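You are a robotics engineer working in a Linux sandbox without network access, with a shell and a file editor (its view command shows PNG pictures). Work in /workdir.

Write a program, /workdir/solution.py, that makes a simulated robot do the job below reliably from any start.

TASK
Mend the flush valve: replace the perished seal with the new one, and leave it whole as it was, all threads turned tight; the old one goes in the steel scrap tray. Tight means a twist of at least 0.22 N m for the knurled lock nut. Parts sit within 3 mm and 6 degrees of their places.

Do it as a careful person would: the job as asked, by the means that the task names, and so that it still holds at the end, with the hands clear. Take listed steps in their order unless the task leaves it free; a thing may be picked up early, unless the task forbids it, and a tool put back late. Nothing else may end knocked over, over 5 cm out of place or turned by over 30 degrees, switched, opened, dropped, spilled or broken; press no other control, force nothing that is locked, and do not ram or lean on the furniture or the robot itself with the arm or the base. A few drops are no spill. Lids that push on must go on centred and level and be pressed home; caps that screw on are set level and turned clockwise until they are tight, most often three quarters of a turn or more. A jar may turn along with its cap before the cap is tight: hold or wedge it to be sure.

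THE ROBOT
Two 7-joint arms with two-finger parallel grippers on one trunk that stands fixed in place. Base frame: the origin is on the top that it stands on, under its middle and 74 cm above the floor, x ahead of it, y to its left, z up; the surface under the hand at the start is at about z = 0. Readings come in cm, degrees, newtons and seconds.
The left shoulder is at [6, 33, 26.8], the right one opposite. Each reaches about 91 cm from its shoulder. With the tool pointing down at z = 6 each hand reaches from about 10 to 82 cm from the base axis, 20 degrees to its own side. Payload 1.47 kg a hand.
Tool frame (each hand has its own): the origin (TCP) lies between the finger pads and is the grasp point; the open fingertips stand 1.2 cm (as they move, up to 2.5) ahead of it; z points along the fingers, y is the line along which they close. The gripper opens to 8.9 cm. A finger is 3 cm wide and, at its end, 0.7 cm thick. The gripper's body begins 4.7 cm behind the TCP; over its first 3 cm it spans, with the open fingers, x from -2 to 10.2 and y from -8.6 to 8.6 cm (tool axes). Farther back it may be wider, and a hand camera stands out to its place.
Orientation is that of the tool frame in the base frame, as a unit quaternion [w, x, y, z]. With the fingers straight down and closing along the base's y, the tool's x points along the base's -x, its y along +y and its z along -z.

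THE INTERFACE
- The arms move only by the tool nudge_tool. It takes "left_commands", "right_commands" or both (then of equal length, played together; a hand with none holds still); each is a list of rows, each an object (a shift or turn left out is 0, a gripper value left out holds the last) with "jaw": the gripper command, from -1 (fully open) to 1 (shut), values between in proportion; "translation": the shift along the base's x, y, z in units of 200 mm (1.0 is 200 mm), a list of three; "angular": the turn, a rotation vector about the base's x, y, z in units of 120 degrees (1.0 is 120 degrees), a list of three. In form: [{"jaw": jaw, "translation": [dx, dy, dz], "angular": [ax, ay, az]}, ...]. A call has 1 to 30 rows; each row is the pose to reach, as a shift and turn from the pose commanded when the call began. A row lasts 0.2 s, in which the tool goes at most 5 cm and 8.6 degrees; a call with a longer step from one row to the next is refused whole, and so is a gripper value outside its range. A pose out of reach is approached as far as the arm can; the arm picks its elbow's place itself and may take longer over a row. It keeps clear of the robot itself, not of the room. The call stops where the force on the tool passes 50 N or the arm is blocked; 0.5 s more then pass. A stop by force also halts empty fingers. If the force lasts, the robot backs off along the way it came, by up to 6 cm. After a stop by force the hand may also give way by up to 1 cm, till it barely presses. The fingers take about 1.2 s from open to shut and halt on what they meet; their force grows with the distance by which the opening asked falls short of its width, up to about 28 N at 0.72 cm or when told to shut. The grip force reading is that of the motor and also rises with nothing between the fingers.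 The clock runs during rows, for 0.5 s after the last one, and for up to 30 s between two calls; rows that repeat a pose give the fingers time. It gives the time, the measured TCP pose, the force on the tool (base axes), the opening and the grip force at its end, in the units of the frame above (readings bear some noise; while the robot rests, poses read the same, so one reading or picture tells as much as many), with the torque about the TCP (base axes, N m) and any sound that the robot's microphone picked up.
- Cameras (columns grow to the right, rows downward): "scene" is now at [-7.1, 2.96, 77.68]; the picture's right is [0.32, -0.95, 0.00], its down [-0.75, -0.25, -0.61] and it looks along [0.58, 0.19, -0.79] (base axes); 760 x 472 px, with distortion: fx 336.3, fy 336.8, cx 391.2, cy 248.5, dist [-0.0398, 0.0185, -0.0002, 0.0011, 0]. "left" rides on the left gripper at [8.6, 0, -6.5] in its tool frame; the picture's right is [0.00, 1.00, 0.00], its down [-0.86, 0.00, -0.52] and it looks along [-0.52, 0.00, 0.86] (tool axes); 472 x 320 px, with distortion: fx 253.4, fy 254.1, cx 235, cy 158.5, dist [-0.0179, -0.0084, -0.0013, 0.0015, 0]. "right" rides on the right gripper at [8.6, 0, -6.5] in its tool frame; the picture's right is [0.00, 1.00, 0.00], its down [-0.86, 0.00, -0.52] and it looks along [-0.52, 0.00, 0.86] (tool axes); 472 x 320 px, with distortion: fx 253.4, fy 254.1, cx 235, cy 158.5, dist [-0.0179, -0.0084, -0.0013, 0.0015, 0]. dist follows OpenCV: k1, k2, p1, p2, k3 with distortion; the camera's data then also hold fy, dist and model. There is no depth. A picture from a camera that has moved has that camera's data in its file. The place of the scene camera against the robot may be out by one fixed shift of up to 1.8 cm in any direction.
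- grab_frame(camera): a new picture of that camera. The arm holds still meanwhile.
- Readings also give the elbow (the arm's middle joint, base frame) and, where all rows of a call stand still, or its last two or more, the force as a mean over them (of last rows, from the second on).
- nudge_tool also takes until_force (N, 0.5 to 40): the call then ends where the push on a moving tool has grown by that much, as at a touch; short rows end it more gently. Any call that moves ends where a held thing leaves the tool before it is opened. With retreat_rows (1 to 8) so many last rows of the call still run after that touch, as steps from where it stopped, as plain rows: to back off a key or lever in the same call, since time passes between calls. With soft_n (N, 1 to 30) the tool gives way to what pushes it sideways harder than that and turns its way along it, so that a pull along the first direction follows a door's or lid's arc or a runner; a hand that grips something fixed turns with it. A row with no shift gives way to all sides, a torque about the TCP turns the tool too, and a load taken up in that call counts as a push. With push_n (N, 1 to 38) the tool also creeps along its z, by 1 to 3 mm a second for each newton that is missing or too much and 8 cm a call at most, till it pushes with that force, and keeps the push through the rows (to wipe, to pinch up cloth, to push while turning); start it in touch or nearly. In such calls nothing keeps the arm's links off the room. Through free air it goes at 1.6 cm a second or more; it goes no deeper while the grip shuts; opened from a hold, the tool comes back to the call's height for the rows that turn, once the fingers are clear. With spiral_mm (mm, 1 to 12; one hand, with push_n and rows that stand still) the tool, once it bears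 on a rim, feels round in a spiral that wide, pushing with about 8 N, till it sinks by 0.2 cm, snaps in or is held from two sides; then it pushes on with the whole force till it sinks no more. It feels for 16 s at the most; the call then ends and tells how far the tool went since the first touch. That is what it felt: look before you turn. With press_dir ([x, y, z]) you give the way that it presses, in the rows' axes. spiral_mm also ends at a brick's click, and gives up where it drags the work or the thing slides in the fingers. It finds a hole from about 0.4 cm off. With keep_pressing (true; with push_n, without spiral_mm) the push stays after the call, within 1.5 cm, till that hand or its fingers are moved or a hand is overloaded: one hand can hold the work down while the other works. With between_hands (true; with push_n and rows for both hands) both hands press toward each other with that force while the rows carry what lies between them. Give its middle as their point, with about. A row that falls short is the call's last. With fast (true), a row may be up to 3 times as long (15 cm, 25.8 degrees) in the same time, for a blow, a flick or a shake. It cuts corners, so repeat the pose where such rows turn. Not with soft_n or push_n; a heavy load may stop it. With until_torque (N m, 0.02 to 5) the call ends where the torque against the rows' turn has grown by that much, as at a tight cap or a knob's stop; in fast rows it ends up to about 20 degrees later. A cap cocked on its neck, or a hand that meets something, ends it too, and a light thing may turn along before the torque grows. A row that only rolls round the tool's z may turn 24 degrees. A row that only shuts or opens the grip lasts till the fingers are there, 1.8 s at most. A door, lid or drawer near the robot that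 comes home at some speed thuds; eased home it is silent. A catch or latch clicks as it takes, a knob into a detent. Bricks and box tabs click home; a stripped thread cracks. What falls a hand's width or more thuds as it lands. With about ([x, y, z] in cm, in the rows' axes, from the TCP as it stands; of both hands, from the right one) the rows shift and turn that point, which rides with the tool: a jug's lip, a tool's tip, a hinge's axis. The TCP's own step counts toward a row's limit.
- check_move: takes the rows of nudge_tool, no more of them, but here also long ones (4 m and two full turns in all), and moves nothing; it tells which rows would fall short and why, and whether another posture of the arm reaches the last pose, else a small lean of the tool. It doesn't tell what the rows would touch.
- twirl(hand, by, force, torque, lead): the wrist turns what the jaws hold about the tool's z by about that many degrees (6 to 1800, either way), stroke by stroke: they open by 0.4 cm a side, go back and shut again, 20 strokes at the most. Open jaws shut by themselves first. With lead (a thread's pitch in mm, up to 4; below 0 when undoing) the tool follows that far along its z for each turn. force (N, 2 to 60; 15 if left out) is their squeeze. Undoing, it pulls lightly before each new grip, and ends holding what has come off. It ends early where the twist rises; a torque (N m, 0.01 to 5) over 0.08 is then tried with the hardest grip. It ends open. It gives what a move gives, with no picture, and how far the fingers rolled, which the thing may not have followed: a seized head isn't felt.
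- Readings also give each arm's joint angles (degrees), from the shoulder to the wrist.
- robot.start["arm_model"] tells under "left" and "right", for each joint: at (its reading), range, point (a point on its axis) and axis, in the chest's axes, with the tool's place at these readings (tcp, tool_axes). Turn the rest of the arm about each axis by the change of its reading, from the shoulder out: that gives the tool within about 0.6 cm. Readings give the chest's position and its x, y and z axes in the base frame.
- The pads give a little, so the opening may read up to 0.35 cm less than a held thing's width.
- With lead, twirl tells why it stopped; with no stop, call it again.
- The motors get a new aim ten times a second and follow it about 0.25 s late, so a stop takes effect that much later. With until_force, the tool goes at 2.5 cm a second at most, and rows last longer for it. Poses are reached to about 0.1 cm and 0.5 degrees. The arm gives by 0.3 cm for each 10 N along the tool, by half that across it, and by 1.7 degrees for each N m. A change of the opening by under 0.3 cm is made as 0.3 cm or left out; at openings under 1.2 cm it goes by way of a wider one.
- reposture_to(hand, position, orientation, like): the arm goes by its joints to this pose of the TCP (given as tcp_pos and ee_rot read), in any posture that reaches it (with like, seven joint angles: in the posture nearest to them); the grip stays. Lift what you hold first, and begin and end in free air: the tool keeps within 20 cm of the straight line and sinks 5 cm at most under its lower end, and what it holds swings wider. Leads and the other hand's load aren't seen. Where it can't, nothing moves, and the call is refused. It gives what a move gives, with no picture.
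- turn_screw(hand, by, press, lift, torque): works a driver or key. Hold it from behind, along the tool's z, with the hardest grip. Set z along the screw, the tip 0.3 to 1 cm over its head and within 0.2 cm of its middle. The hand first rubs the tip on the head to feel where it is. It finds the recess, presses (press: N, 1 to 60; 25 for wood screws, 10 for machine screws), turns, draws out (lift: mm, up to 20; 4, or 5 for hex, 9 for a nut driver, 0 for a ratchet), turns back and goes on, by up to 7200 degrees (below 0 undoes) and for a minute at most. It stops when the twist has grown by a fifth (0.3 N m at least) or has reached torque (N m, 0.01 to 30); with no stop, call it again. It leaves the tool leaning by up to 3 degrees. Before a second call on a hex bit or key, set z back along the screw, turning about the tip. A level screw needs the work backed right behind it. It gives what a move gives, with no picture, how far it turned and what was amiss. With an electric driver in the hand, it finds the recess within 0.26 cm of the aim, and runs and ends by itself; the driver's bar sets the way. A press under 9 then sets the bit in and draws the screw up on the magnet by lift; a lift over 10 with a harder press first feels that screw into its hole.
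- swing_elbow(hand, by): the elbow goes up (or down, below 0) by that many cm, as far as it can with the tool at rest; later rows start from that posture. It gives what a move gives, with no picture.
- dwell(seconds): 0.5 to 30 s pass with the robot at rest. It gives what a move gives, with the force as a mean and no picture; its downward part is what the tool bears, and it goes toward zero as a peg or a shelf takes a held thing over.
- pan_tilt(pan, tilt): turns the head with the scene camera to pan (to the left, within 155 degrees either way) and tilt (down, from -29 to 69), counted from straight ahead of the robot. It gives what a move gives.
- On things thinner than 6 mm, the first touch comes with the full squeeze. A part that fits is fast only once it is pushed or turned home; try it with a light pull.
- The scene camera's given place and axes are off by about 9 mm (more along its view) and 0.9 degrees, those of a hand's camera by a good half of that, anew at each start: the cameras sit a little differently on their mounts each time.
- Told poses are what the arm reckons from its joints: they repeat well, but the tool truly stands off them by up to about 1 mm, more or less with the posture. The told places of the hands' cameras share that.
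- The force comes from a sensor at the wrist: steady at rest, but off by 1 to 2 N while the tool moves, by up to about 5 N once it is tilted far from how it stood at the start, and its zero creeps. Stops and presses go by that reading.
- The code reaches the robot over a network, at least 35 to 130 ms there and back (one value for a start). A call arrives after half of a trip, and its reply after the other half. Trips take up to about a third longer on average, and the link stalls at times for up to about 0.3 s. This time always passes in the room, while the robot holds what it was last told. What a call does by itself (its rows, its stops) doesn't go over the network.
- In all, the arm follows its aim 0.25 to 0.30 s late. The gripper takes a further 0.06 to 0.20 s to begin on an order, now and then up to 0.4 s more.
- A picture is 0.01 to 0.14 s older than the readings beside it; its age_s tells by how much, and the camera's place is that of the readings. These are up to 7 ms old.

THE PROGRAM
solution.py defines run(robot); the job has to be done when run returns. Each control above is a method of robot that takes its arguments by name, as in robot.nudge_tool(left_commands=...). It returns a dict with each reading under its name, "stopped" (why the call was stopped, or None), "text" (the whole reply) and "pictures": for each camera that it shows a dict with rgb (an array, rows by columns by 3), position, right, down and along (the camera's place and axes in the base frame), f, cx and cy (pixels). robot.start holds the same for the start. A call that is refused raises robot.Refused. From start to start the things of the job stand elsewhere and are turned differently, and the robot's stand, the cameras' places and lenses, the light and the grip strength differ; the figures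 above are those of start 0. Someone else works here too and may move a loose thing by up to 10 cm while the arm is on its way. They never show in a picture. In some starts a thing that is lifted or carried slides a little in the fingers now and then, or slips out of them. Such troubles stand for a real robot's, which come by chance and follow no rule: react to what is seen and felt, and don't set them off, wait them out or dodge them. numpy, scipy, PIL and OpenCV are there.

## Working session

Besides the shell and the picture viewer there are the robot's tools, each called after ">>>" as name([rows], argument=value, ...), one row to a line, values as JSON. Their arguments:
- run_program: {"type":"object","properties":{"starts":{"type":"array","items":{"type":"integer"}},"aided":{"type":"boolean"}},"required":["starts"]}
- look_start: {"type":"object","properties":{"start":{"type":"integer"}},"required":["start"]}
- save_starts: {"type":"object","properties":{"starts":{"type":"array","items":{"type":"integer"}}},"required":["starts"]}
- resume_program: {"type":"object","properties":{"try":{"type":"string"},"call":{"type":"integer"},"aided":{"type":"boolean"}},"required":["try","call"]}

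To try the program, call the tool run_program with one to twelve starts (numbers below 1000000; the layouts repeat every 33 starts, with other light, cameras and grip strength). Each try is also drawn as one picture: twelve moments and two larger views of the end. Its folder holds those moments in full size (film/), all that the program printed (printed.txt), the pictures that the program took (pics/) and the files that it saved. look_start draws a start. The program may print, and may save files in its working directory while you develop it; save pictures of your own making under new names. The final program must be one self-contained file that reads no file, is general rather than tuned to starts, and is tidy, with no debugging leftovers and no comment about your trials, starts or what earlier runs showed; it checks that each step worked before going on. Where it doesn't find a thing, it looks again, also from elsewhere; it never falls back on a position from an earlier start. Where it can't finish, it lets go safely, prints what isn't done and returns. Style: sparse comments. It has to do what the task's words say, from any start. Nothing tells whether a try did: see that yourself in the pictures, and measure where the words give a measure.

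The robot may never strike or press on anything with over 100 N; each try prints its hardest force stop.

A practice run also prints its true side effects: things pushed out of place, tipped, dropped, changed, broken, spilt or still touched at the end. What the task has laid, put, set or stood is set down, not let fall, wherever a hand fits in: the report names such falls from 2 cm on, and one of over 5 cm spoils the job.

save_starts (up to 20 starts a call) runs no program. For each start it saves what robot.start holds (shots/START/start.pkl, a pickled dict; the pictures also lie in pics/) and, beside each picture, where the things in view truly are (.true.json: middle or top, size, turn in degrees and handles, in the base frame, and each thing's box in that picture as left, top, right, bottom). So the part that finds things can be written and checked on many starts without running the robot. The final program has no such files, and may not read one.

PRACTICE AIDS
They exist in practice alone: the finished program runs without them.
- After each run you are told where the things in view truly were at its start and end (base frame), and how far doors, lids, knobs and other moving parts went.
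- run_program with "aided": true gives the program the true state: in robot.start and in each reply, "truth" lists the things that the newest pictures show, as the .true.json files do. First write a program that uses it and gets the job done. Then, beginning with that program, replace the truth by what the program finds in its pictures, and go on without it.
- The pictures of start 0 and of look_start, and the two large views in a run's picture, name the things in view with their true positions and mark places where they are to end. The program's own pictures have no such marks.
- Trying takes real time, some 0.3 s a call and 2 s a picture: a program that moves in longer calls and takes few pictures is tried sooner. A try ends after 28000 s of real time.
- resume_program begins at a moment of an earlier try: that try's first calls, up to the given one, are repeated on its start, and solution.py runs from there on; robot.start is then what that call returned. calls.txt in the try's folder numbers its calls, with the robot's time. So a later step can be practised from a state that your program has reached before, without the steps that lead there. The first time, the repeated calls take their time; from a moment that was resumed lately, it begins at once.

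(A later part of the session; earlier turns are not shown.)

```bash
cd /workdir; for r in $(ls -d runs/* | tail -4); do echo $r; stat -c %y $r/film.png; cat $r/printed.txt; done
```

```text
runs/018_start12
1970-01-01 00:00:00.000000000 +0000
a 3.1 [39.3, 22.97, 21.86] F [0.1, -0.6, 0.2] M [0.08, 0.02, 0.0] w 5.0 0.1 yaw 40.0 -142.0 -142.0
g 6.4 [39.32, 22.87, 17.29] F [-0.3, -0.3, 0.1] M [0.04, -0.05, 0.0] w 3.37 27.7 yaw 40.1 -142.0 -142.0
p 7.5 [39.33, 22.85, 17.31] F [-1.0, 1.2, 8.9] M [0.09, 0.09, 0.01] w 3.37 27.8 yaw 40.0
t 8.5 [39.35, 22.82, 17.31] F [1.8, 0.5, 7.9] M [-0.01, -0.09, 0.15] w 3.37 27.6 yaw 34.3
t 9.5 [39.35, 22.76, 17.31] F [1.5, 0.5, 7.9] M [0.0, 0.0, 0.23] w 3.37 27.9 yaw 30.5 -145.0 -151.0
p 10.5 [39.35, 22.76, 17.31] F [1.5, -0.3, 11.9] M [-0.01, 0.03, 0.13] w 3.37 27.9 yaw 30.3
t 11.5 [39.38, 22.8, 17.24] F [1.1, -1.1, 11.1] M [-0.01, -0.03, 0.24] w 3.37 28.1 yaw 26.5
t 12.6 [39.31, 22.83, 17.15] F [1.7, -0.5, 9.2] M [0.06, 0.0, 0.19] w 3.33 27.9 yaw 22.3 -146.0 -152.0
p 13.6 [39.33, 22.82, 17.14] F [-2.2, -0.4, 16.6] M [0.03, 0.07, 0.08] w 3.33 28.3 yaw 21.9
t 14.6 [39.36, 22.79, 17.06] F [-0.1, 0.2, 16.3] M [0.04, 0.05, 0.11] w 3.33 27.8 yaw 17.9
t 15.7 [39.36, 22.8, 17.01] F [0.5, -0.8, 14.1] M [0.06, 0.03, 0.21] w 3.29 28.1 yaw 14.5 -146.0 -153.0
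p 16.6 [39.36, 22.8, 17.01] F [-1.1, -0.3, 20.8] M [0.07, 0.11, 0.12] w 3.29 28.0 yaw 14.3
t 17.7 [39.35, 22.81, 16.97] F [-1.0, -0.1, 20.9] M [0.05, 0.09, 0.36] w 3.26 28.2 yaw 10.6
t 18.7 [39.35, 22.8, 16.96] F [-0.5, -0.4, 18.4] M [-0.1, 0.05, 0.38] w 3.26 28.5 yaw 6.5 -147.0 -159.0
u 19.6 [39.35, 22.8, 16.96] F [-1.0, 0.7, 18.7] M [0.08, 0.06, -0.33] w 3.26 27.5 yaw 8.3
u 20.5 [39.36, 22.8, 16.96] F [-1.1, 0.5, 18.6] M [0.1, 0.06, -0.31] w 3.26 28.0 yaw 11.1 -147.0 -154.0
u 21.4 [39.36, 22.8, 16.96] F [-1.1, 0.4, 18.7] M [0.07, 0.06, -0.25] w 3.26 28.2 yaw 14.4
u 22.3 [39.36, 22.79, 16.96] F [-1.0, 0.3, 18.8] M [0.06, 0.05, -0.2] w 3.26 28.2 yaw 17.6 -147.0 -148.0
u 23.2 [39.36, 22.79, 16.96] F [-0.4, 0.7, 18.6] M [0.09, 0.02, -0.19] w 3.26 27.5 yaw 20.4
u 24.1 [39.36, 22.79, 16.96] F [0.1, 0.9, 18.9] M [0.04, 0.07, -0.13] w 3.26 27.9 yaw 23.4 -146.0 -142.0
runs/018_start16
1970-01-01 00:00:00.000000000 +0000
a 3.5 [47.37, 21.13, 22.58] F [-0.1, 0.2, -0.1] M [-0.02, 0.0, 0.01] w 5.0 0.1 yaw 36.9 165.0 165.0
g 6.4 [47.25, 20.95, 22.23] F [-0.2, 0.2, -0.1] M [-0.03, -0.02, 0.0] w 0.0 20.6 yaw 36.4 165.0 165.0
p 8.1 [47.27, 20.96, 21.7] F [0.0, 0.1, 0.1] M [-0.01, 0.0, 0.0] w 0.0 20.1 yaw 36.4
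t 9.9 [47.3, 20.95, 21.74] F [-0.1, 0.1, -0.2] M [-0.02, -0.01, 0.01] w 0.0 20.3 yaw 30.5
t 10.9 [47.23, 20.99, 21.68] F [0.1, 0.2, -0.2] M [-0.03, 0.01, 0.0] w 0.0 20.5 yaw 26.6 165.0 165.0
p 12.0 [47.24, 20.97, 21.46] F [0.2, 0.1, -0.1] M [-0.02, 0.01, 0.0] w 0.0 20.3 yaw 26.7
t 13.0 [47.25, 20.95, 21.39] F [-0.1, 0.0, -0.1] M [0.0, -0.02, 0.0] w 0.0 20.5 yaw 22.6
t 14.0 [47.21, 21.02, 21.41] F [-0.3, 0.7, -0.4] M [-0.07, -0.03, 0.0] w 0.0 20.3 yaw 18.6 165.0 165.0
p 14.9 [47.19, 20.94, 21.16] F [-0.1, 0.2, 0.2] M [-0.04, 0.0, 0.01] w 0.0 20.8 yaw 18.4
t 15.9 [47.19, 20.94, 21.16] F [-0.1, 0.0, -0.1] M [0.01, -0.01, -0.01] w 0.0 20.4 yaw 14.4
t 16.9 [47.19, 20.95, 21.15] F [0.1, 0.2, -0.1] M [-0.04, 0.02, 0.0] w 0.0 20.3 yaw 10.4 165.0 165.0
p 17.9 [47.21, 20.95, 20.82] F [0.0, 0.2, -0.2] M [-0.04, 0.0, 0.0] w 0.0 20.3 yaw 10.4
t 18.9 [47.22, 20.97, 20.8] F [-0.1, -0.1, 0.1] M [0.01, -0.02, 0.0] w 0.0 20.7 yaw 6.4
t 19.9 [47.23, 20.98, 20.79] F [-0.1, 0.1, 0.0] M [-0.02, -0.01, 0.01] w 0.0 19.9 yaw 2.4 165.0 165.0
u 20.8 [47.23, 20.98, 20.78] F [-0.1, 0.2, 0.1] M [-0.03, 0.0, 0.0] w 0.0 20.9 yaw 5.3
u 21.6 [47.18, 20.98, 20.74] F [0.1, 0.0, -0.2] M [0.0, 0.02, 0.01] w 0.0 20.8 yaw 8.5 165.0 165.0
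u 22.5 [47.21, 20.99, 20.76] F [0.0, 0.1, 0.1] M [-0.02, 0.01, -0.01] w 0.0 20.3 yaw 11.3
u 23.3 [47.21, 20.99, 20.75] F [0.0, 0.2, 0.1] M [-0.03, 0.0, 0.0] w 0.0 20.5 yaw 14.4 165.0 165.0
u 24.3 [47.21, 20.99, 20.75] F [0.0, 0.2, 0.1] M [-0.03, 0.0, 0.0] w 0.0 20.4 yaw 17.4
u 25.1 [47.2, 20.98, 20.77] F [-0.2, 0.0, 0.0] M [0.0, -0.04, -0.01] w 0.0 20.4 yaw 20.3 165.0 165.0
runs/018_start2
1970-01-01 00:00:00.000000000 +0000
a 3.9 [49.35, 26.29, 22.09] F [-0.2, 0.1, -0.1] M [-0.01, -0.03, -0.01] w 5.01 0.1 yaw 40.0 158.0 158.0
g 7.3 [49.44, 26.3, 17.15] F [-0.6, 0.8, 0.3] M [0.0, -0.01, 0.0] w 3.35 27.8 yaw 40.0 158.0 158.0
p 8.2 [49.42, 26.31, 17.14] F [-2.3, 1.9, 9.2] M [-0.01, 0.06, -0.02] w 3.35 27.4 yaw 40.0
t 9.2 [49.51, 26.29, 17.14] F [0.6, 2.2, 9.0] M [0.05, 0.05, 0.13] w 3.35 27.8 yaw 34.6
t 10.2 [49.5, 26.24, 17.14] F [1.3, 0.8, 8.7] M [0.04, -0.07, 0.24] w 3.35 28.3 yaw 30.6 154.0 148.0
p 11.1 [49.51, 26.25, 17.13] F [-1.8, -0.9, 14.7] M [0.04, 0.01, 0.14] w 3.35 27.8 yaw 30.3
t 12.2 [49.54, 26.27, 17.04] F [0.6, 0.9, 12.6] M [-0.04, -0.03, 0.21] w 3.35 27.8 yaw 26.5
t 13.2 [49.55, 26.24, 16.99] F [-1.2, -1.4, 12.1] M [-0.07, -0.03, 0.22] w 3.31 28.0 yaw 22.3 154.0 147.0
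p 14.1 [49.54, 26.24, 16.99] F [-0.2, -0.7, 16.1] M [-0.04, 0.01, 0.12] w 3.31 27.5 yaw 22.0
t 15.1 [49.57, 26.26, 16.9] F [0.5, -0.6, 15.5] M [0.03, -0.02, 0.14] w 3.31 28.0 yaw 18.1
t 16.1 [49.53, 26.27, 16.82] F [0.5, -1.1, 14.3] M [0.11, 0.01, 0.23] w 3.28 27.8 yaw 14.4 153.0 147.0
p 17.0 [49.54, 26.25, 16.82] F [-1.1, 0.9, 20.1] M [0.11, 0.11, 0.11] w 3.28 27.9 yaw 14.2
t 18.1 [49.54, 26.25, 16.81] F [-0.6, 0.7, 19.8] M [0.07, 0.04, 0.34] w 3.28 27.7 yaw 10.9
t 19.1 [49.54, 26.25, 16.79] F [-0.7, -1.2, 19.6] M [-0.06, -0.03, 0.4] w 3.24 27.6 yaw 6.7 153.0 141.0
u 20.0 [49.53, 26.25, 16.79] F [-0.3, 0.1, 18.2] M [0.09, 0.08, -0.32] w 3.24 27.8 yaw 8.3
u 20.8 [49.53, 26.25, 16.79] F [-0.2, 0.4, 17.8] M [0.05, 0.06, -0.27] w 3.24 27.9 yaw 11.1 153.0 146.0
u 21.7 [49.53, 26.25, 16.79] F [-0.4, 0.2, 18.2] M [0.05, 0.04, -0.22] w 3.24 28.1 yaw 14.2
u 22.6 [49.53, 26.25, 16.79] F [-0.8, -0.3, 18.0] M [0.11, 0.02, -0.19] w 3.24 28.0 yaw 17.7 153.0 152.0
u 23.5 [49.53, 26.26, 16.79] F [-0.5, -0.3, 18.0] M [0.08, 0.06, -0.14] w 3.24 27.4 yaw 20.4
u 24.3 [49.53, 26.26, 16.79] F [-0.5, -0.3, 18.1] M [0.07, 0.04, -0.13] w 3.24 28.6 yaw 23.7 153.0 158.0
runs/018_start29
1970-01-01 00:00:00.000000000 +0000
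a 3.8 [42.07, 24.13, 22.07] F [-0.3, 0.1, 0.2] M [-0.01, -0.04, 0.01] w 5.0 0.1 yaw 40.0 -168.0 -168.0
g 7.1 [42.09, 24.11, 17.18] F [0.6, -0.8, 0.6] M [0.03, 0.02, 0.01] w 3.37 28.2 yaw 40.0 -168.0 -168.0
p 8.0 [42.1, 24.08, 17.17] F [-0.7, 0.0, 11.3] M [0.07, 0.15, 0.01] w 3.37 27.6 yaw 40.0
t 9.1 [42.16, 24.12, 17.17] F [-0.5, 0.6, 10.7] M [-0.01, -0.02, 0.25] w 3.37 27.5 yaw 34.6
t 10.1 [42.16, 24.13, 17.13] F [-1.7, -0.2, 10.1] M [-0.02, -0.09, 0.21] w 3.31 27.8 yaw 30.6 -170.0 -174.0
p 10.9 [42.15, 24.12, 17.13] F [-0.3, 0.9, 16.8] M [0.03, 0.03, 0.13] w 3.31 28.0 yaw 30.4
t 11.9 [42.14, 24.08, 17.03] F [0.4, 0.8, 14.2] M [0.09, -0.05, 0.15] w 3.31 28.1 yaw 26.2
t 13.0 [42.17, 24.1, 16.97] F [0.2, 0.3, 13.6] M [0.1, 0.06, 0.17] w 3.28 27.4 yaw 22.4 -170.0 -175.0
p 13.9 [42.17, 24.1, 16.97] F [-0.3, 0.9, 18.5] M [0.09, 0.12, 0.12] w 3.28 28.1 yaw 22.3
t 14.9 [42.18, 24.1, 16.96] F [-0.7, 0.4, 18.7] M [0.1, -0.01, 0.32] w 3.28 27.4 yaw 18.8
t 15.9 [42.17, 24.08, 16.94] F [-0.7, 0.6, 18.6] M [-0.05, 0.0, 0.42] w 3.24 27.8 yaw 14.7 -170.0 179.0
p 16.8 [42.17, 24.07, 16.94] F [-1.7, 1.5, 24.9] M [-0.04, 0.08, 0.23] w 3.24 28.3 yaw 14.4
t 17.8 [42.18, 24.09, 16.9] F [-2.3, 0.4, 24.2] M [0.05, -0.03, 0.43] w 3.24 28.0 yaw 10.8
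t 18.8 [42.17, 24.08, 16.88] F [-1.0, 0.3, 22.8] M [0.06, 0.07, 0.51] w 3.28 28.1 yaw 7.2 -171.0 174.0
u 19.7 [42.19, 24.09, 16.86] F [-1.0, 0.4, 22.2] M [0.09, 0.02, -0.36] w 3.24 28.2 yaw 8.1
u 20.5 [42.19, 24.08, 16.83] F [-1.3, 0.7, 22.5] M [0.0, 0.03, -0.43] w 3.24 27.4 yaw 11.4 -171.0 176.0
u 21.4 [42.19, 24.08, 16.83] F [-0.9, 0.6, 22.9] M [0.05, 0.11, -0.37] w 3.24 27.8 yaw 14.4
u 22.3 [42.19, 24.09, 16.83] F [-1.1, 0.6, 22.8] M [0.02, 0.1, -0.3] w 3.24 28.0 yaw 17.4 -171.0 -178.0
u 23.2 [42.19, 24.07, 16.83] F [-1.9, 2.5, 22.8] M [0.02, 0.11, -0.25] w 3.24 28.0 yaw 20.6
u 24.0 [42.19, 24.08, 16.83] F [-1.2, 0.7, 22.7] M [0.03, 0.11, -0.2] w 3.24 28.5 yaw 23.2 -170.0 -172.0
```

```bash
cd /workdir; ls; ls dev runs; cat dev/head.py; cat dev/cam.py; cat dev/mont.py
```

```text
dev
pics
runs
shots
solution.py
start0
dev:
cam.py
e1.py
e10.py
e11.py
e2.py
e3.py
e4.py
e5.py
e6.py
e7.py
e8.py
e9.py
head.py
list.py
mont.py

runs:
003_start0
004_start0
005_start0
006_start0
007_start0
008_start0
009_start0
010_start0
011_start0
012_start0
013_start0
014_start0
015_start0
016_start0
017_start0
018_start12
018_start16
018_start2
018_start29
import numpy as np, cv2, pickle, json, time
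from scipy.spatial.transform import Rotation as Rot

def q2R(q): return Rot.from_quat([q[1],q[2],q[3],q[0]]).as_matrix()
def R2q(R):
    q=Rot.from_matrix(R).as_quat(); return [float(q[3]),float(q[0]),float(q[1]),float(q[2])]
def Rz(d): return Rot.from_euler('z',d,degrees=True).as_matrix()
def tool(az,pitch,cam_up=True):
    "fingers point along azimuth az, pitch below horizontal"
    a,p=np.radians([az,pitch])
    z=np.array([np.cos(a)*np.cos(p),np.sin(a)*np.cos(p),-np.sin(p)])
    x=np.array([np.cos(a)*np.sin(p),np.sin(a)*np.sin(p),np.cos(p)])
    if not cam_up: x=-x
    return np.column_stack([x,np.cross(z,x),z])
def jaw(w): return float(np.clip(1-2*w/8.9,-1,1))
class B:
    def __init__(s,robot):
        s.r=robot; s.last=robot.start; s.truth={}; s.note(robot.start)
    def note(s,rep):
        s.last={**s.last,**rep}
        for t in rep.get('truth',[]) if isinstance(rep.get('truth',[]),list) else rep['truth'].get('things',[]):
            s.truth[t['name']]=t
        return rep
    def pos(s,h): return np.array(s.last[h+'_tcp_pos'])
    def R(s,h): return q2R(s.last[h+'_ee_rot'])
    def show(s,h,tag=''):
        l=s.last
        print(tag,'t',l['time'],'pos',l[h+'_tcp_pos'],'F',l[h+'_force'],'M',l[h+'_moment'],'open',l[h+'_opening'],'gf',l[h+'_grip_force'],'q',l[h+'_joint angles'],'stop',l['stopped'])
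    def move(s,h,p=None,R=None,w=None,step=4.0,astep=8.0,hold=0,**kw):
        p0,R0=s.pos(h),s.R(h)
        d=np.zeros(3) if p is None else np.array(p,float)-p0
        rv=np.zeros(3) if R is None else Rot.from_matrix(R@R0.T).as_rotvec(degrees=True)
        n=max(1,int(np.ceil(max(np.linalg.norm(d)/step,np.linalg.norm(rv)/astep))))
        n=min(n,30-hold)
        rows=[]
        for k in list(range(1,n+1))+[n]*hold:
            row={'translation':(d*k/n/20).tolist(),'angular':(rv*k/n/120).tolist()}
            if w is not None: row['jaw']=jaw(w)
            rows.append(row)
        rep=s.note(s.r.nudge_tool(**{h+'_commands':rows},**kw))
        extra=[l for l in rep['text'].split('\n') if not l.startswith(('left','right','chest','head','time','hardest','stops so'))]
        if extra: print('  >>',extra)
        return rep
    def grip(s,h,w):
        return s.note(s.r.nudge_tool(**{h+'_commands':[{'jaw':jaw(w)}]}))
    def pic(s,cam,name):
        rep=s.note(s.r.grab_frame(camera=cam)); p=rep['pictures'][cam]
        cv2.imwrite(name+'.png',p['rgb'][:,:,::-1]); pickle.dump(p,open(name+'.pkl','wb'))
        return p
    def tr(s,*names):
        for n,t in s.truth.items():
            if any(k in n for k in names): print('   T',n,t.get('centre'),t.get('yaw'),t.get('tilt'))
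    def call(s,name,**kw):
        rep=s.note(getattr(s.r,name)(**kw))
        extra=[l for l in rep['text'].split('\n') if not l.startswith(('left_','right_','chest','head','time'))]
        print(name,kw,'->',extra); return rep
    def roll(s,h,deg,per=12,dz=0,**kw):
        "turn about base z"
        n=int(np.ceil(abs(deg)/per))
        rows=[{'angular':[0,0,deg*k/n/120],'translation':[0,0,dz*k/n/20]} for k in range(1,n+1)]
        rep=s.note(s.r.nudge_tool(**{h+'_commands':rows},**kw))
        extra=[l for l in rep['text'].split('\n') if not l.startswith(('left_','right_','chest','head','time'))]
        print('roll',deg,kw,extra)
        return rep
    def st(s,h,tag,*names):
        l=s.last
        print(tag,l['time'],l[h+'_tcp_pos'],'F',l[h+'_force'],'M',l[h+'_moment'],'w',l[h+'_opening'],l['stopped'] or '',*[(n[-8:],t['centre'],t['yaw'],t['tilt']) for n,t in s.truth.items() if any(k in n for k in names)])
import numpy as np, cv2, pickle
def proj(p,P):
    P=np.asarray(P,float)-p['position']
    z=P@p['along']; x=P@p['right']/z; y=P@p['down']/z
    k1,k2,p1,p2,k3=p['dist']; r2=x*x+y*y; k=1+k1*r2+k2*r2*r2+k3*r2**3
    xd=x*k+2*p1*x*y+p2*(r2+2*x*x); yd=y*k+p1*(r2+2*y*y)+2*p2*x*y
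    uv=np.stack([p['f']*xd+p['cx'],p['fy']*yd+p['cy']],-1)
    uv[(z<=0)|(r2>3.5)]=-1e4
    return uv
def rect(p,O,U,V,u0,u1,v0,v1,s=20,grid=1):
    us=np.arange(u0,u1,1/s); vs=np.arange(v0,v1,1/s)
    P=np.asarray(O)+us[None,:,None]*np.asarray(U)+vs[:,None,None]*np.asarray(V)
    uv=proj(p,P).astype(np.float32)
    im=cv2.remap(np.ascontiguousarray(p['rgb'][:,:,::-1]),uv[...,0],uv[...,1],cv2.INTER_CUBIC)
    if grid:
        o=im.copy()
        for u in np.arange(np.ceil(u0/grid)*grid,u1,grid):
            X=int(round((u-u0)*s)); big=abs(u/grid)%5<1e-6
            cv2.line(o,(X,0),(X,im.shape[0]),(0,0,255) if big else (0,255,0),1)
            if big: cv2.putText(im,'%g'%u,(X+2,24),0,0.45,(255,0,255),1);cv2.putText(o,'%g'%u,(X+2,24),0,0.45,(255,0,255),1)
        for v in np.arange(np.ceil(v0/grid)*grid,v1,grid):
            Y=int(round((v-v0)*s)); big=abs(v/grid)%5<1e-6
            cv2.line(o,(0,Y),(im.shape[1],Y),(0,0,255) if big else (0,255,0),1)
            if big: cv2.putText(im,'%g'%v,(2,Y-2),0,0.45,(255,0,255),1);cv2.putText(o,'%g'%v,(2,Y-2),0,0.45,(255,0,255),1)
        im=cv2.addWeighted(im,0.7,o,0.3,0)
    return im
import sys,cv2,numpy as np
def mont(files,out,cols=2,scale=1.0,labels=None):
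    ims=[cv2.imread(f) if isinstance(f,str) else f for f in files]
    ims=[cv2.resize(i,None,fx=scale,fy=scale,interpolation=cv2.INTER_CUBIC if scale>1 else cv2.INTER_AREA) for i in ims]
    h=max(i.shape[0] for i in ims); w=max(i.shape[1] for i in ims)
    rows=(len(ims)+cols-1)//cols
    M=np.zeros((rows*h,cols*w,3),np.uint8)
    for k,i in enumerate(ims):
        r,c=divmod(k,cols)
        M[r*h:r*h+i.shape[0],c*w:c*w+i.shape[1]]=i
        lab=labels[k] if labels else (files[k][-28:] if isinstance(files[k],str) else str(k))
        cv2.putText(M,str(lab),(c*w+3,r*h+12),0,0.42,(0,255,0),1)
    cv2.imwrite(out,M)
if __name__=='__main__':
    mont(sys.argv[4:],sys.argv[1],int(sys.argv[2]),float(sys.argv[3]))
```

```bash
cd /workdir; cat dev/e11.py; cat dev/list.py; python3 -c "
import pickle
s=pickle.load(open('shots/0/start.pkl','rb'))
for k,v in s.items():
    if k=='pictures':
        for c,p in v.items(): print(c,{a:b for a,b in p.items() if a!='rgb'})
    else: print(k,v)
"; cat shots/0/pics/000_scene.true.json
```

```text
def run(robot):
    b=B(robot)
    Z=np.array([0,0,1.]); L='left'; D=tool(180,90)
    v=np.array(b.truth['flush valve base']['centre'])*[1,1,0]
    def st(tag,pic=True):
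        if pic: b.pic(L,'x')
        T=b.truth; l=b.last
        print(tag,l['time'],l['left_tcp_pos'],'F',l['left_force'],'M',l['left_moment'],'w',l['left_opening'],l['left_grip_force'],'yaw %.1f'%np.degrees(np.arctan2(-b.R(L)[1,0],-b.R(L)[0,0])),*((T['flush valve base']['yaw'],T['knurled lock nut']['yaw']) if pic else ()))
    b.move('right',b.pos('right')+[0,-8,4])
    b.move(L,v+22*Z,Rz(40)@D,w=5); st('a'); v=np.array(b.truth['flush valve base']['centre'])*[1,1,0]
    b.move(L,v+17.2*Z); b.grip(L,0); st('g')
    # position based push
    def go(dz=0,a=0,n=1):
        b.note(robot.nudge_tool(left_commands=[{'translation':[0,0,dz*k/n/20],'angular':[0,0,a*k/n/120]} for k in range(1,n+1)]))
    go(-0.5); st('p',0); go(0,-6,2); st('t',0); go(0,-4,2); st('t')
    go(-0.3); st('p',0); go(0,-4,2); st('t',0); go(0,-4,2); st('t')
    go(-0.3); st('p',0); go(0,-4,2); st('t',0); go(0,-4,2); st('t')
    go(-0.3); st('p',0); go(0,-4,2); st('t',0); go(0,-4,2); st('t')
    for k in range(6): go(0,3,1); st('u',k%2)
import json,pickle,glob,os,sys
for s in range(33):
    if not os.path.exists(f'shots/{s}'): continue
    T={}
    for c in ('scene','left','right'):
        for t in json.load(open(f'shots/{s}/pics/000_{c}.true.json'))['things']:
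            T.setdefault(t['name'],t)
    d=pickle.load(open(f'shots/{s}/start.pkl','rb'))
    print('==',s,'L',d['left_tcp_pos'],'R',d['right_tcp_pos'],d['head pan, tilt'], d['chest position'])
    for n,t in T.items():
        print('    ',n,t.get('centre',t.get('top')),t.get('size'),t.get('yaw'),t.get('foot_top_z'))
stopped None
text time: 0.0
left_tcp_pos: [33.97, 31.43, 34.83]
left_ee_rot: [-0.001, 0.001, 1.0, -0.001]
left_force: [0.0, 0.0, 0.0]
left_moment: [0.0, 0.0, 0.0]
left_opening: 8.89
left_grip_force: 0.0
left_joint angles: [54.1, -48.4, -30.7, 129.1, -22.4, 94.7, -149.4]
left_elbow: [-2.89, 49.92, 49.6]
right_tcp_pos: [38.99, 3.62, 35.49]
right_ee_rot: [0.0, 0.0, 1.0, 0.0]
right_force: [0.0, 0.0, 0.0]
right_moment: [0.0, 0.0, 0.0]
right_opening: 8.89
right_grip_force: 0.1
right_joint angles: [43.4, 3.2, 4.8, 92.4, -0.3, 84.4, -131.8]
right_elbow: [10.7, -27.99, 55.8]
chest position: [-0.0, -0.01, 26.8]
chest axes: [[1.0, -0.0004, 0.0], [0.0004, 1.0, 0.0], [0.0, 0.0, 1.0]]
head pan, tilt: [18.4, 52.2]
time 0.0
left_tcp_pos [33.97, 31.43, 34.83]
left_ee_rot [-0.001, 0.001, 1.0, -0.001]
left_force [0.0, 0.0, 0.0]
left_moment [0.0, 0.0, 0.0]
left_opening 8.89
left_grip_force 0.0
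left_joint angles [54.1, -48.4, -30.7, 129.1, -22.4, 94.7, -149.4]
left_elbow [-2.89, 49.92, 49.6]
right_tcp_pos [38.99, 3.62, 35.49]
right_ee_rot [0.0, 0.0, 1.0, 0.0]
right_force [0.0, 0.0, 0.0]
right_moment [0.0, 0.0, 0.0]
right_opening 8.89
right_grip_force 0.1
right_joint angles [43.4, 3.2, 4.8, 92.4, -0.3, 84.4, -131.8]
right_elbow [10.7, -27.99, 55.8]
chest position [-0.0, -0.01, 26.8]
chest axes [[1.0, -0.0004, 0.0], [0.0004, 1.0, 0.0], [0.0, 0.0, 1.0]]
head pan, tilt [18.4, 52.2]
scene {'position': array([-7.1 ,  2.96, 77.68]), 'right': array([ 0.3152, -0.949 ,  0.    ]), 'down': array([-0.75  , -0.2491, -0.6127]), 'along': array([ 0.5815,  0.1932, -0.7903]), 'f': 336.3, 'cx': 391.2, 'cy': 248.5, 'fy': 336.8, 'dist': array([-0.0398,  0.0185, -0.0002,  0.0011,  0.    ]), 'model': 'radial', 'age_s': 0.043}
right {'position': array([30.39,  3.55, 41.93]), 'right': array([-5.e-04,  1.e+00,  6.e-04]), 'down': array([8.559e-01, 1.000e-04, 5.173e-01]), 'along': array([ 5.173e-01,  8.000e-04, -8.559e-01]), 'f': 253.4, 'cx': 235.0, 'cy': 158.5, 'fy': 254.1, 'dist': array([-0.0179, -0.0084, -0.0013,  0.0015,  0.    ]), 'model': 'radial', 'age_s': 0.048}
left {'position': array([25.44, 31.45, 41.36]), 'right': array([-0.e+00,  1.e+00, -5.e-04]), 'down': array([8.570e-01, 2.000e-04, 5.154e-01]), 'along': array([ 5.154e-01, -4.000e-04, -8.570e-01]), 'f': 253.4, 'cx': 235.0, 'cy': 158.5, 'fy': 254.1, 'dist': array([-0.0179, -0.0084, -0.0013,  0.0015,  0.    ]), 'model': 'radial', 'age_s': 0.045}
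arm_model {'left': {'at': [54.08, -48.35, -30.71, 129.06, -22.4, 94.66, -149.41], 'range': [[-175.0, 175.0], [-116.0, 118.0], [-175.0, 175.0], [-3.0, 181.0], [-175.0, 175.0], [-95.0, 178.0], [-175.0, 175.0]], 'point': [[6.0, 33.0, 0.0], [6.0, 33.0, 0.0], [-6.84, 50.73, 19.47], [-2.91, 49.88, 22.85], [27.48, 35.32, 32.73], [27.48, 35.32, 32.73], [34.0, 31.44, 23.02]], 'axis': [[0.0, 0.0, -1.0], [0.8098, 0.5867, 0.0], [0.4384, -0.6052, -0.6645], [0.4971, 0.7792, -0.3817], [-0.8577, 0.5079, -0.0801], [0.5097, 0.8603, -0.002], [0.002, 0.0011, 1.0]], 'slides': [False, False, False, False, False, False, False], 'tcp': [33.97, 31.42, 8.04], 'tool_axes': [[-1.0, 0.0009, 0.002], [0.0009, 1.0, -0.0011], [-0.002, -0.0011, -1.0]]}, 'right': {'at': [43.4, 3.17, 4.78, 92.39, -0.26, 84.44, -131.78], 'range': [[-175.0, 175.0], [-116.0, 118.0], [-175.0, 175.0], [-3.0, 181.0], [-175.0, 175.0], [-95.0, 178.0], [-175.0, 175.0]], 'point': [[6.0, -33.0, 0.0], [6.0, -33.0, 0.0], [7.18, -31.89, 29.26], [10.67, -27.98, 28.97], [33.92, -2.03, 33.37], [33.92, -2.03, 33.37], [38.98, 3.64, 23.67]], 'axis': [[0.0, 0.0, 1.0], [-0.6871, 0.7265, 0.0], [0.0402, 0.038, 0.9985], [-0.7452, 0.6668, 0.0046], [0.6634, 0.742, -0.0967], [-0.7455, 0.6665, 0.0], [0.0001, 0.0001, -1.0]], 'slides': [False, False, False, False, False, False, False], 'tcp': [38.99, 3.64, 8.69], 'tool_axes': [[-1.0, 0.0003, -0.0001], [0.0003, 1.0, 0.0001], [0.0001, 0.0001, -1.0]]}}
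{"time_s": 0.0, "things": [{"name": "flush valve base", "centre": [48.2, 24.7, 8.1], "size": [9.4, 9.4, 16.1], "yaw": 177.0, "tilt": 0, "foot_top_z": [0.0, 16.1], "box": [369, 216, 401, 268]}, {"name": "new seal", "centre": [25.1, 28.5, 2.3], "size": [4.7, 4.7, 0.5], "yaw": 179.0, "tilt": 0, "foot_top_z": [2.0, 2.5], "box": [331, 306, 349, 324]}, {"name": "overflow tube", "centre": [48.2, 24.7, 8.2], "size": [4.4, 4.4, 9.0], "yaw": 177.0, "tilt": 0, "foot_top_z": [3.7, 12.7]}, {"name": "valve float", "centre": [48.2, 24.7, 6.0], "size": [4.3, 4.3, 3.6], "yaw": 177.0, "tilt": 0, "foot_top_z": [4.2, 7.8]}, {"name": "valve housing", "centre": [48.2, 24.7, 7.8], "size": [5.8, 5.8, 13.2], "yaw": 177.0, "tilt": 0, "foot_top_z": [1.2, 14.4], "box": [373, 218, 395, 261]}, {"name": "knurled lock nut", "centre": [48.2, 24.7, 15.2], "size": [3.4, 3.4, 1.6], "yaw": 177.0, "tilt": 0, "foot_top_z": [14.4, 16.0], "box": [377, 212, 391, 226]}, {"name": "perished seal", "centre": [48.2, 24.7, 3.5], "size": [4.7, 4.7, 0.5], "yaw": 177.0, "tilt": 0, "foot_top_z": [3.2, 3.7], "box": [377, 247, 393, 255]}, {"name": "scrap", "top": [78.9, 28.2, 0.4], "size": [12.4, 10.4], "yaw": 154.0}, {"name": "valve leaflet", "centre": [53.8, -13.7, 13.3], "size": [42.0, 19.3, 26.5], "yaw": 172.0, "tilt": 0, "foot_top_z": [0.0, 26.5], "box": [463, 163, 593, 355]}, {"name": "seal board", "centre": [25.1, 28.5, 1.4], "size": [11.0, 11.0, 2.8], "yaw": 179.0, "tilt": 0, "foot_top_z": [0.0, 2.8], "box": [312, 295, 368, 344]}, {"name": "small t-shirt", "centre": [13.9, -12.8, 3.2], "corners": [[9.5, -22.7, 0.2], [23.9, -5.7, 0.4], [19.0, -2.7, 0.4], [2.2, -17.5, 0.8]], "top_z": 11.1, "own_corners": [[13.5, -4.9, 0.1], [14.3, -12.1, 0.1], [4.1, -17.7, 0.1], [21.6, -7.3, 0.1]], "lies_open": 0.21, "neck": [11.7, -21.2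, 0.5], "box": [450, 366, 547, 492]}]}
```

```bash
cd /workdir; python3 - <<'E'
import json,pickle,os
for s in range(33):
    if not os.path.exists(f'shots/{s}'): continue
    T={}
    for c in ('scene','left','right'):
        for t in json.load(open(f'shots/{s}/pics/000_{c}.true.json'))['things']:
            T.setdefault(t['name'],t)
    d=pickle.load(open(f'shots/{s}/start.pkl','rb'))
    def g(n):
        t=T.get(n)
        if not t: return '      -      '
        c=t.get('centre',t.get('top'))
        return '(%3.0f,%3.0f|%4s)'%(c[0],c[1],'%d'%t['yaw'] if 'yaw' in t else '')
    others=[n for n in T if n not in('flush valve base','new seal','overflow tube','valve float','valve housing','knurled lock nut','perished seal','scrap','valve leaflet','seal board','small t-shirt')]
    print('%2d'%s,'V',g('flush valve base'),'S',g('new seal'),'T',g('scrap'),'Lf',g('valve leaflet'),'sh',g('small t-shirt'),[ (n[:8],g(n)) for n in others],'L',[round(x) for x in d['left_tcp_pos']],'R',[round(x) for x in d['right_tcp_pos']],d['head pan, tilt'])
E
python3 dev/mont.py /tmp/m.png 3 0.66 shots/{0,1,3,4,7,13,17,25,27}/pics/000_scene.png
```

```text
 0 V ( 48, 25| 177) S ( 25, 28| 179) T ( 79, 28| 154) Lf ( 54,-14| 172) sh ( 14,-13|    ) [] L [34, 31, 35] R [39, 4, 35] [18.4, 52.2]
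 1 V ( 16, 16|-160) S ( 14, -0| -57) T       -       Lf ( 47, 23| -75) sh ( 43,-16|    ) [('steel sc', '( 12, 56| -59)'), ('purple t', '( 41, 62|    )')] L [28, 40, 28] R [39, 6, 28] [32.8, 67.0]
 2 V ( 49, 26| 158) S ( 29, 19|-169) T ( 78, 12| 166) Lf ( 51,-15| 164) sh       -       [] L [45, 48, 27] R [46, 0, 36] [16.9, 52.2]
 3 V ( 11, 16|  91) S       -       T ( 28,-15| 109) Lf       -       sh       -       [('steel sc', '( 28,-15| 109)')] L [39, 41, 28] R [46, 2, 29] [9.1, 68.5]
 4 V (  8,-17|-130) S       -       T ( 11, 11| -90) Lf ( 45,-19| -81) sh ( 43,-56|    ) [('purple t', '( 41, 22|    )'), ('steel sc', '( 11, 11| -90)')] L [39, -3, 29] R [41, -50, 26] [-18.5, 66.6]
 5 V ( 51, 24| 127) S ( 21, 23|-172) T ( 83, 28|-168) Lf ( 58,-18| 169) sh ( 14,-13|    ) [] L [44, 41, 32] R [39, 3, 30] [40.8, 58.0]
 6 V ( 46, 12| 113) S ( 26, 21| 153) T ( 78,  7|-170) Lf ( 56,-15|-173) sh ( 14,-13|    ) [] L [44, 35, 28] R [38, -11, 32] [30.4, 50.9]
 7 V (  3,-19| -99) S       -       T ( 18,  6| -76) Lf ( 40,-27| -93) sh ( 38,-61|    ) [('purple t', '( 36, 17|    )'), ('steel sc', '( 18,  6| -76)')] L [39, -4, 30] R [41, -43, 30] [-23.0, 71.6]
 8 V ( 40,  6| 137) S ( 25, 28|-166) T ( 82, 28|-163) Lf ( 58,-16| 174) sh ( 14,-13|    ) [] L [43, 32, 29] R [39, -7, 29] [16.5, 51.7]
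 9 V ( 39, 13|-164) S ( 27, 27| 166) T ( 86, 28| 170) Lf ( 54,-18| 173) sh       -       [] L [44, 36, 29] R [46, -1, 36] [8.4, 54.0]
10 V ( 46,  6| 122) S ( 26, 30|-168) T ( 78, 32|-179) Lf ( 52,-17| 172) sh ( 14,-13|    ) [('steel sc', '( 78, 32|-179)')] L [45, 36, 29] R [38, -7, 32] [25.1, 53.8]
11 V ( 43, 12| 127) S ( 24, 25| 162) T ( 86, 13| 157) Lf ( 53,-14|-177) sh ( 14,-13|    ) [] L [38, 26, 30] R [46, -8, 27] [16.5, 52.1]
12 V ( 39, 23|-142) S ( 22, 30| 158) T ( 84, 10| 179) Lf ( 55,-17| 163) sh       -       [] L [41, 42, 35] R [46, -4, 36] [13.3, 52.6]
13 V ( 23,-40|-130) S (  5,-50|-114) T ( 13, 10| -76) Lf ( 43,-24| -96) sh ( 38,-61|    ) [('purple t', '( 36, 17|    )'), ('steel sc', '( 13, 10| -76)')] L [32, -4, 37] R [7, -73, 29] [-26.7, 65.9]
14 V ( 45, 19|-155) S ( 23, 14|-145) T ( 79, 11|-179) Lf ( 52,-15| 174) sh       -       [] L [37, 27, 31] R [53, -7, 35] [38.4, 55.7]
15 V ( 21,-24|-127) S       -       T ( 13, 10| -68) Lf ( 46,-18| -83) sh ( 43,-56|    ) [('purple t', '( 41, 22|    )')] L [46, -2, 35] R [38, -51, 30] [-28.3, 68.8]
16 V ( 47, 19| 165) S ( 25, 25| 166) T ( 84, 30| 172) Lf ( 51,-15| 171) sh       -       [('purple t', '( 92,-11|    )')] L [50, 43, 30] R [56, -5, 27] [22.4, 50.8]
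17 V (  4,-11| 178) S (  7,-50| -62) T (  1, 15| -99) Lf ( 45,-14| -75) sh ( 43,-56|    ) [('purple t', '( 41, 22|    )')] L [39, -5, 30] R [40, -50, 29] [-13.6, 71.8]
18 V (  7,-18|-124) S (  1,-54| -98) T ( 12, 13|-115) Lf ( 41,-27| -70) sh ( 38,-61|    ) [('purple t', '( 36, 17|    )'), ('steel sc', '( 12, 13|-115)')] L [39, -5, 28] R [34, -52, 37] [-38.3, 65.4]
19 V ( 17,-22| -47) S       -       T (  8, 14|-119) Lf ( 46,-22| -87) sh ( 43,-56|    ) [('purple t', '( 41, 22|    )')] L [39, -6, 33] R [41, -43, 27] [-16.5, 69.0]
20 V ( 24,-29| -81) S       -       T ( 21,  8| -84) Lf ( 47,-21| -86) sh ( 43,-56|    ) [('purple t', '( 41, 22|    )'), ('steel sc', '( 21,  8| -84)')] L [46, -2, 27] R [37, -56, 37] [-23.1, 64.5]
21 V ( 22,-34|-101) S (  7,-46| -85) T (  5, 14| -86) Lf ( 44,-18| -84) sh       -       [('purple t', '( 41, 22|    )')] L [46, -1, 32] R [7, -73, 30] [-33.4, 66.1]
22 V ( 41,  9|-156) S ( 21, 19|-149) T ( 87, 12|-156) Lf ( 53,-14|-172) sh ( 14,-13|    ) [] L [38, 26, 30] R [39, -6, 34] [15.8, 53.8]
23 V ( 38, 20|-141) S ( 23, 22|-162) T ( 78, 10| 171) Lf ( 57,-17|-175) sh       -       [('steel sc', '( 78, 10| 171)')] L [41, 34, 30] R [46, 3, 31] [30.3, 52.1]
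24 V ( 45, 20|-144) S ( 28, 29| 144) T ( 82,  8| 155) Lf ( 60,-14| 180) sh ( 14,-13|    ) [] L [40, 34, 31] R [39, -3, 32] [10.1, 52.5]
25 V ( 24,-31| -50) S (  2,-47| -90) T (  7, 14| -97) Lf ( 46,-20| -83) sh ( 43,-56|    ) [('purple t', '( 41, 22|    )')] L [46, -3, 33] R [37, -52, 33] [-24.9, 68.8]
27 V (  2, 18| -43) S ( 16,-18| -61) T       -       Lf ( 44,  9| -84) sh ( 43,-26|    ) [('purple t', '( 41, 52|    )')] L [40, 43, 29] R [46, 8, 28] [19.2, 69.9]
28 V ( 52, 13|-104) S ( 27, 30|-162) T ( 81, 14|-147) Lf ( 49,-15| 173) sh ( 14,-13|    ) [] L [35, 30, 32] R [38, -9, 31] [15.2, 51.7]
29 V ( 42, 24|-168) S ( 26, 16| 168) T ( 86, 11| 174) Lf ( 56,-17| 160) sh       -       [] L [36, 37, 36] R [46, -3, 35] [19.1, 53.6]
30 V ( 57, 11| 137) S ( 27, 23| 170) T ( 86, 15|-170) Lf ( 58,-15|-176) sh ( 14,-13|    ) [] L [40, 23, 27] R [38, -10, 29] [27.8, 46.7]
31 V ( 54, 27| 142) S ( 26, 24|-142) T ( 82, 27| 154) Lf ( 56,-16| 175) sh ( 14,-13|    ) [] L [43, 38, 32] R [46, 4, 27] [15.2, 53.0]
32 V ( 41, 12|-119) S ( 19, 22| 173) T ( 78, 26| 178) Lf ( 50,-15| 164) sh ( 14,-13|    ) [] L [42, 37, 33] R [46, -1, 29] [21.7, 54.5]
```

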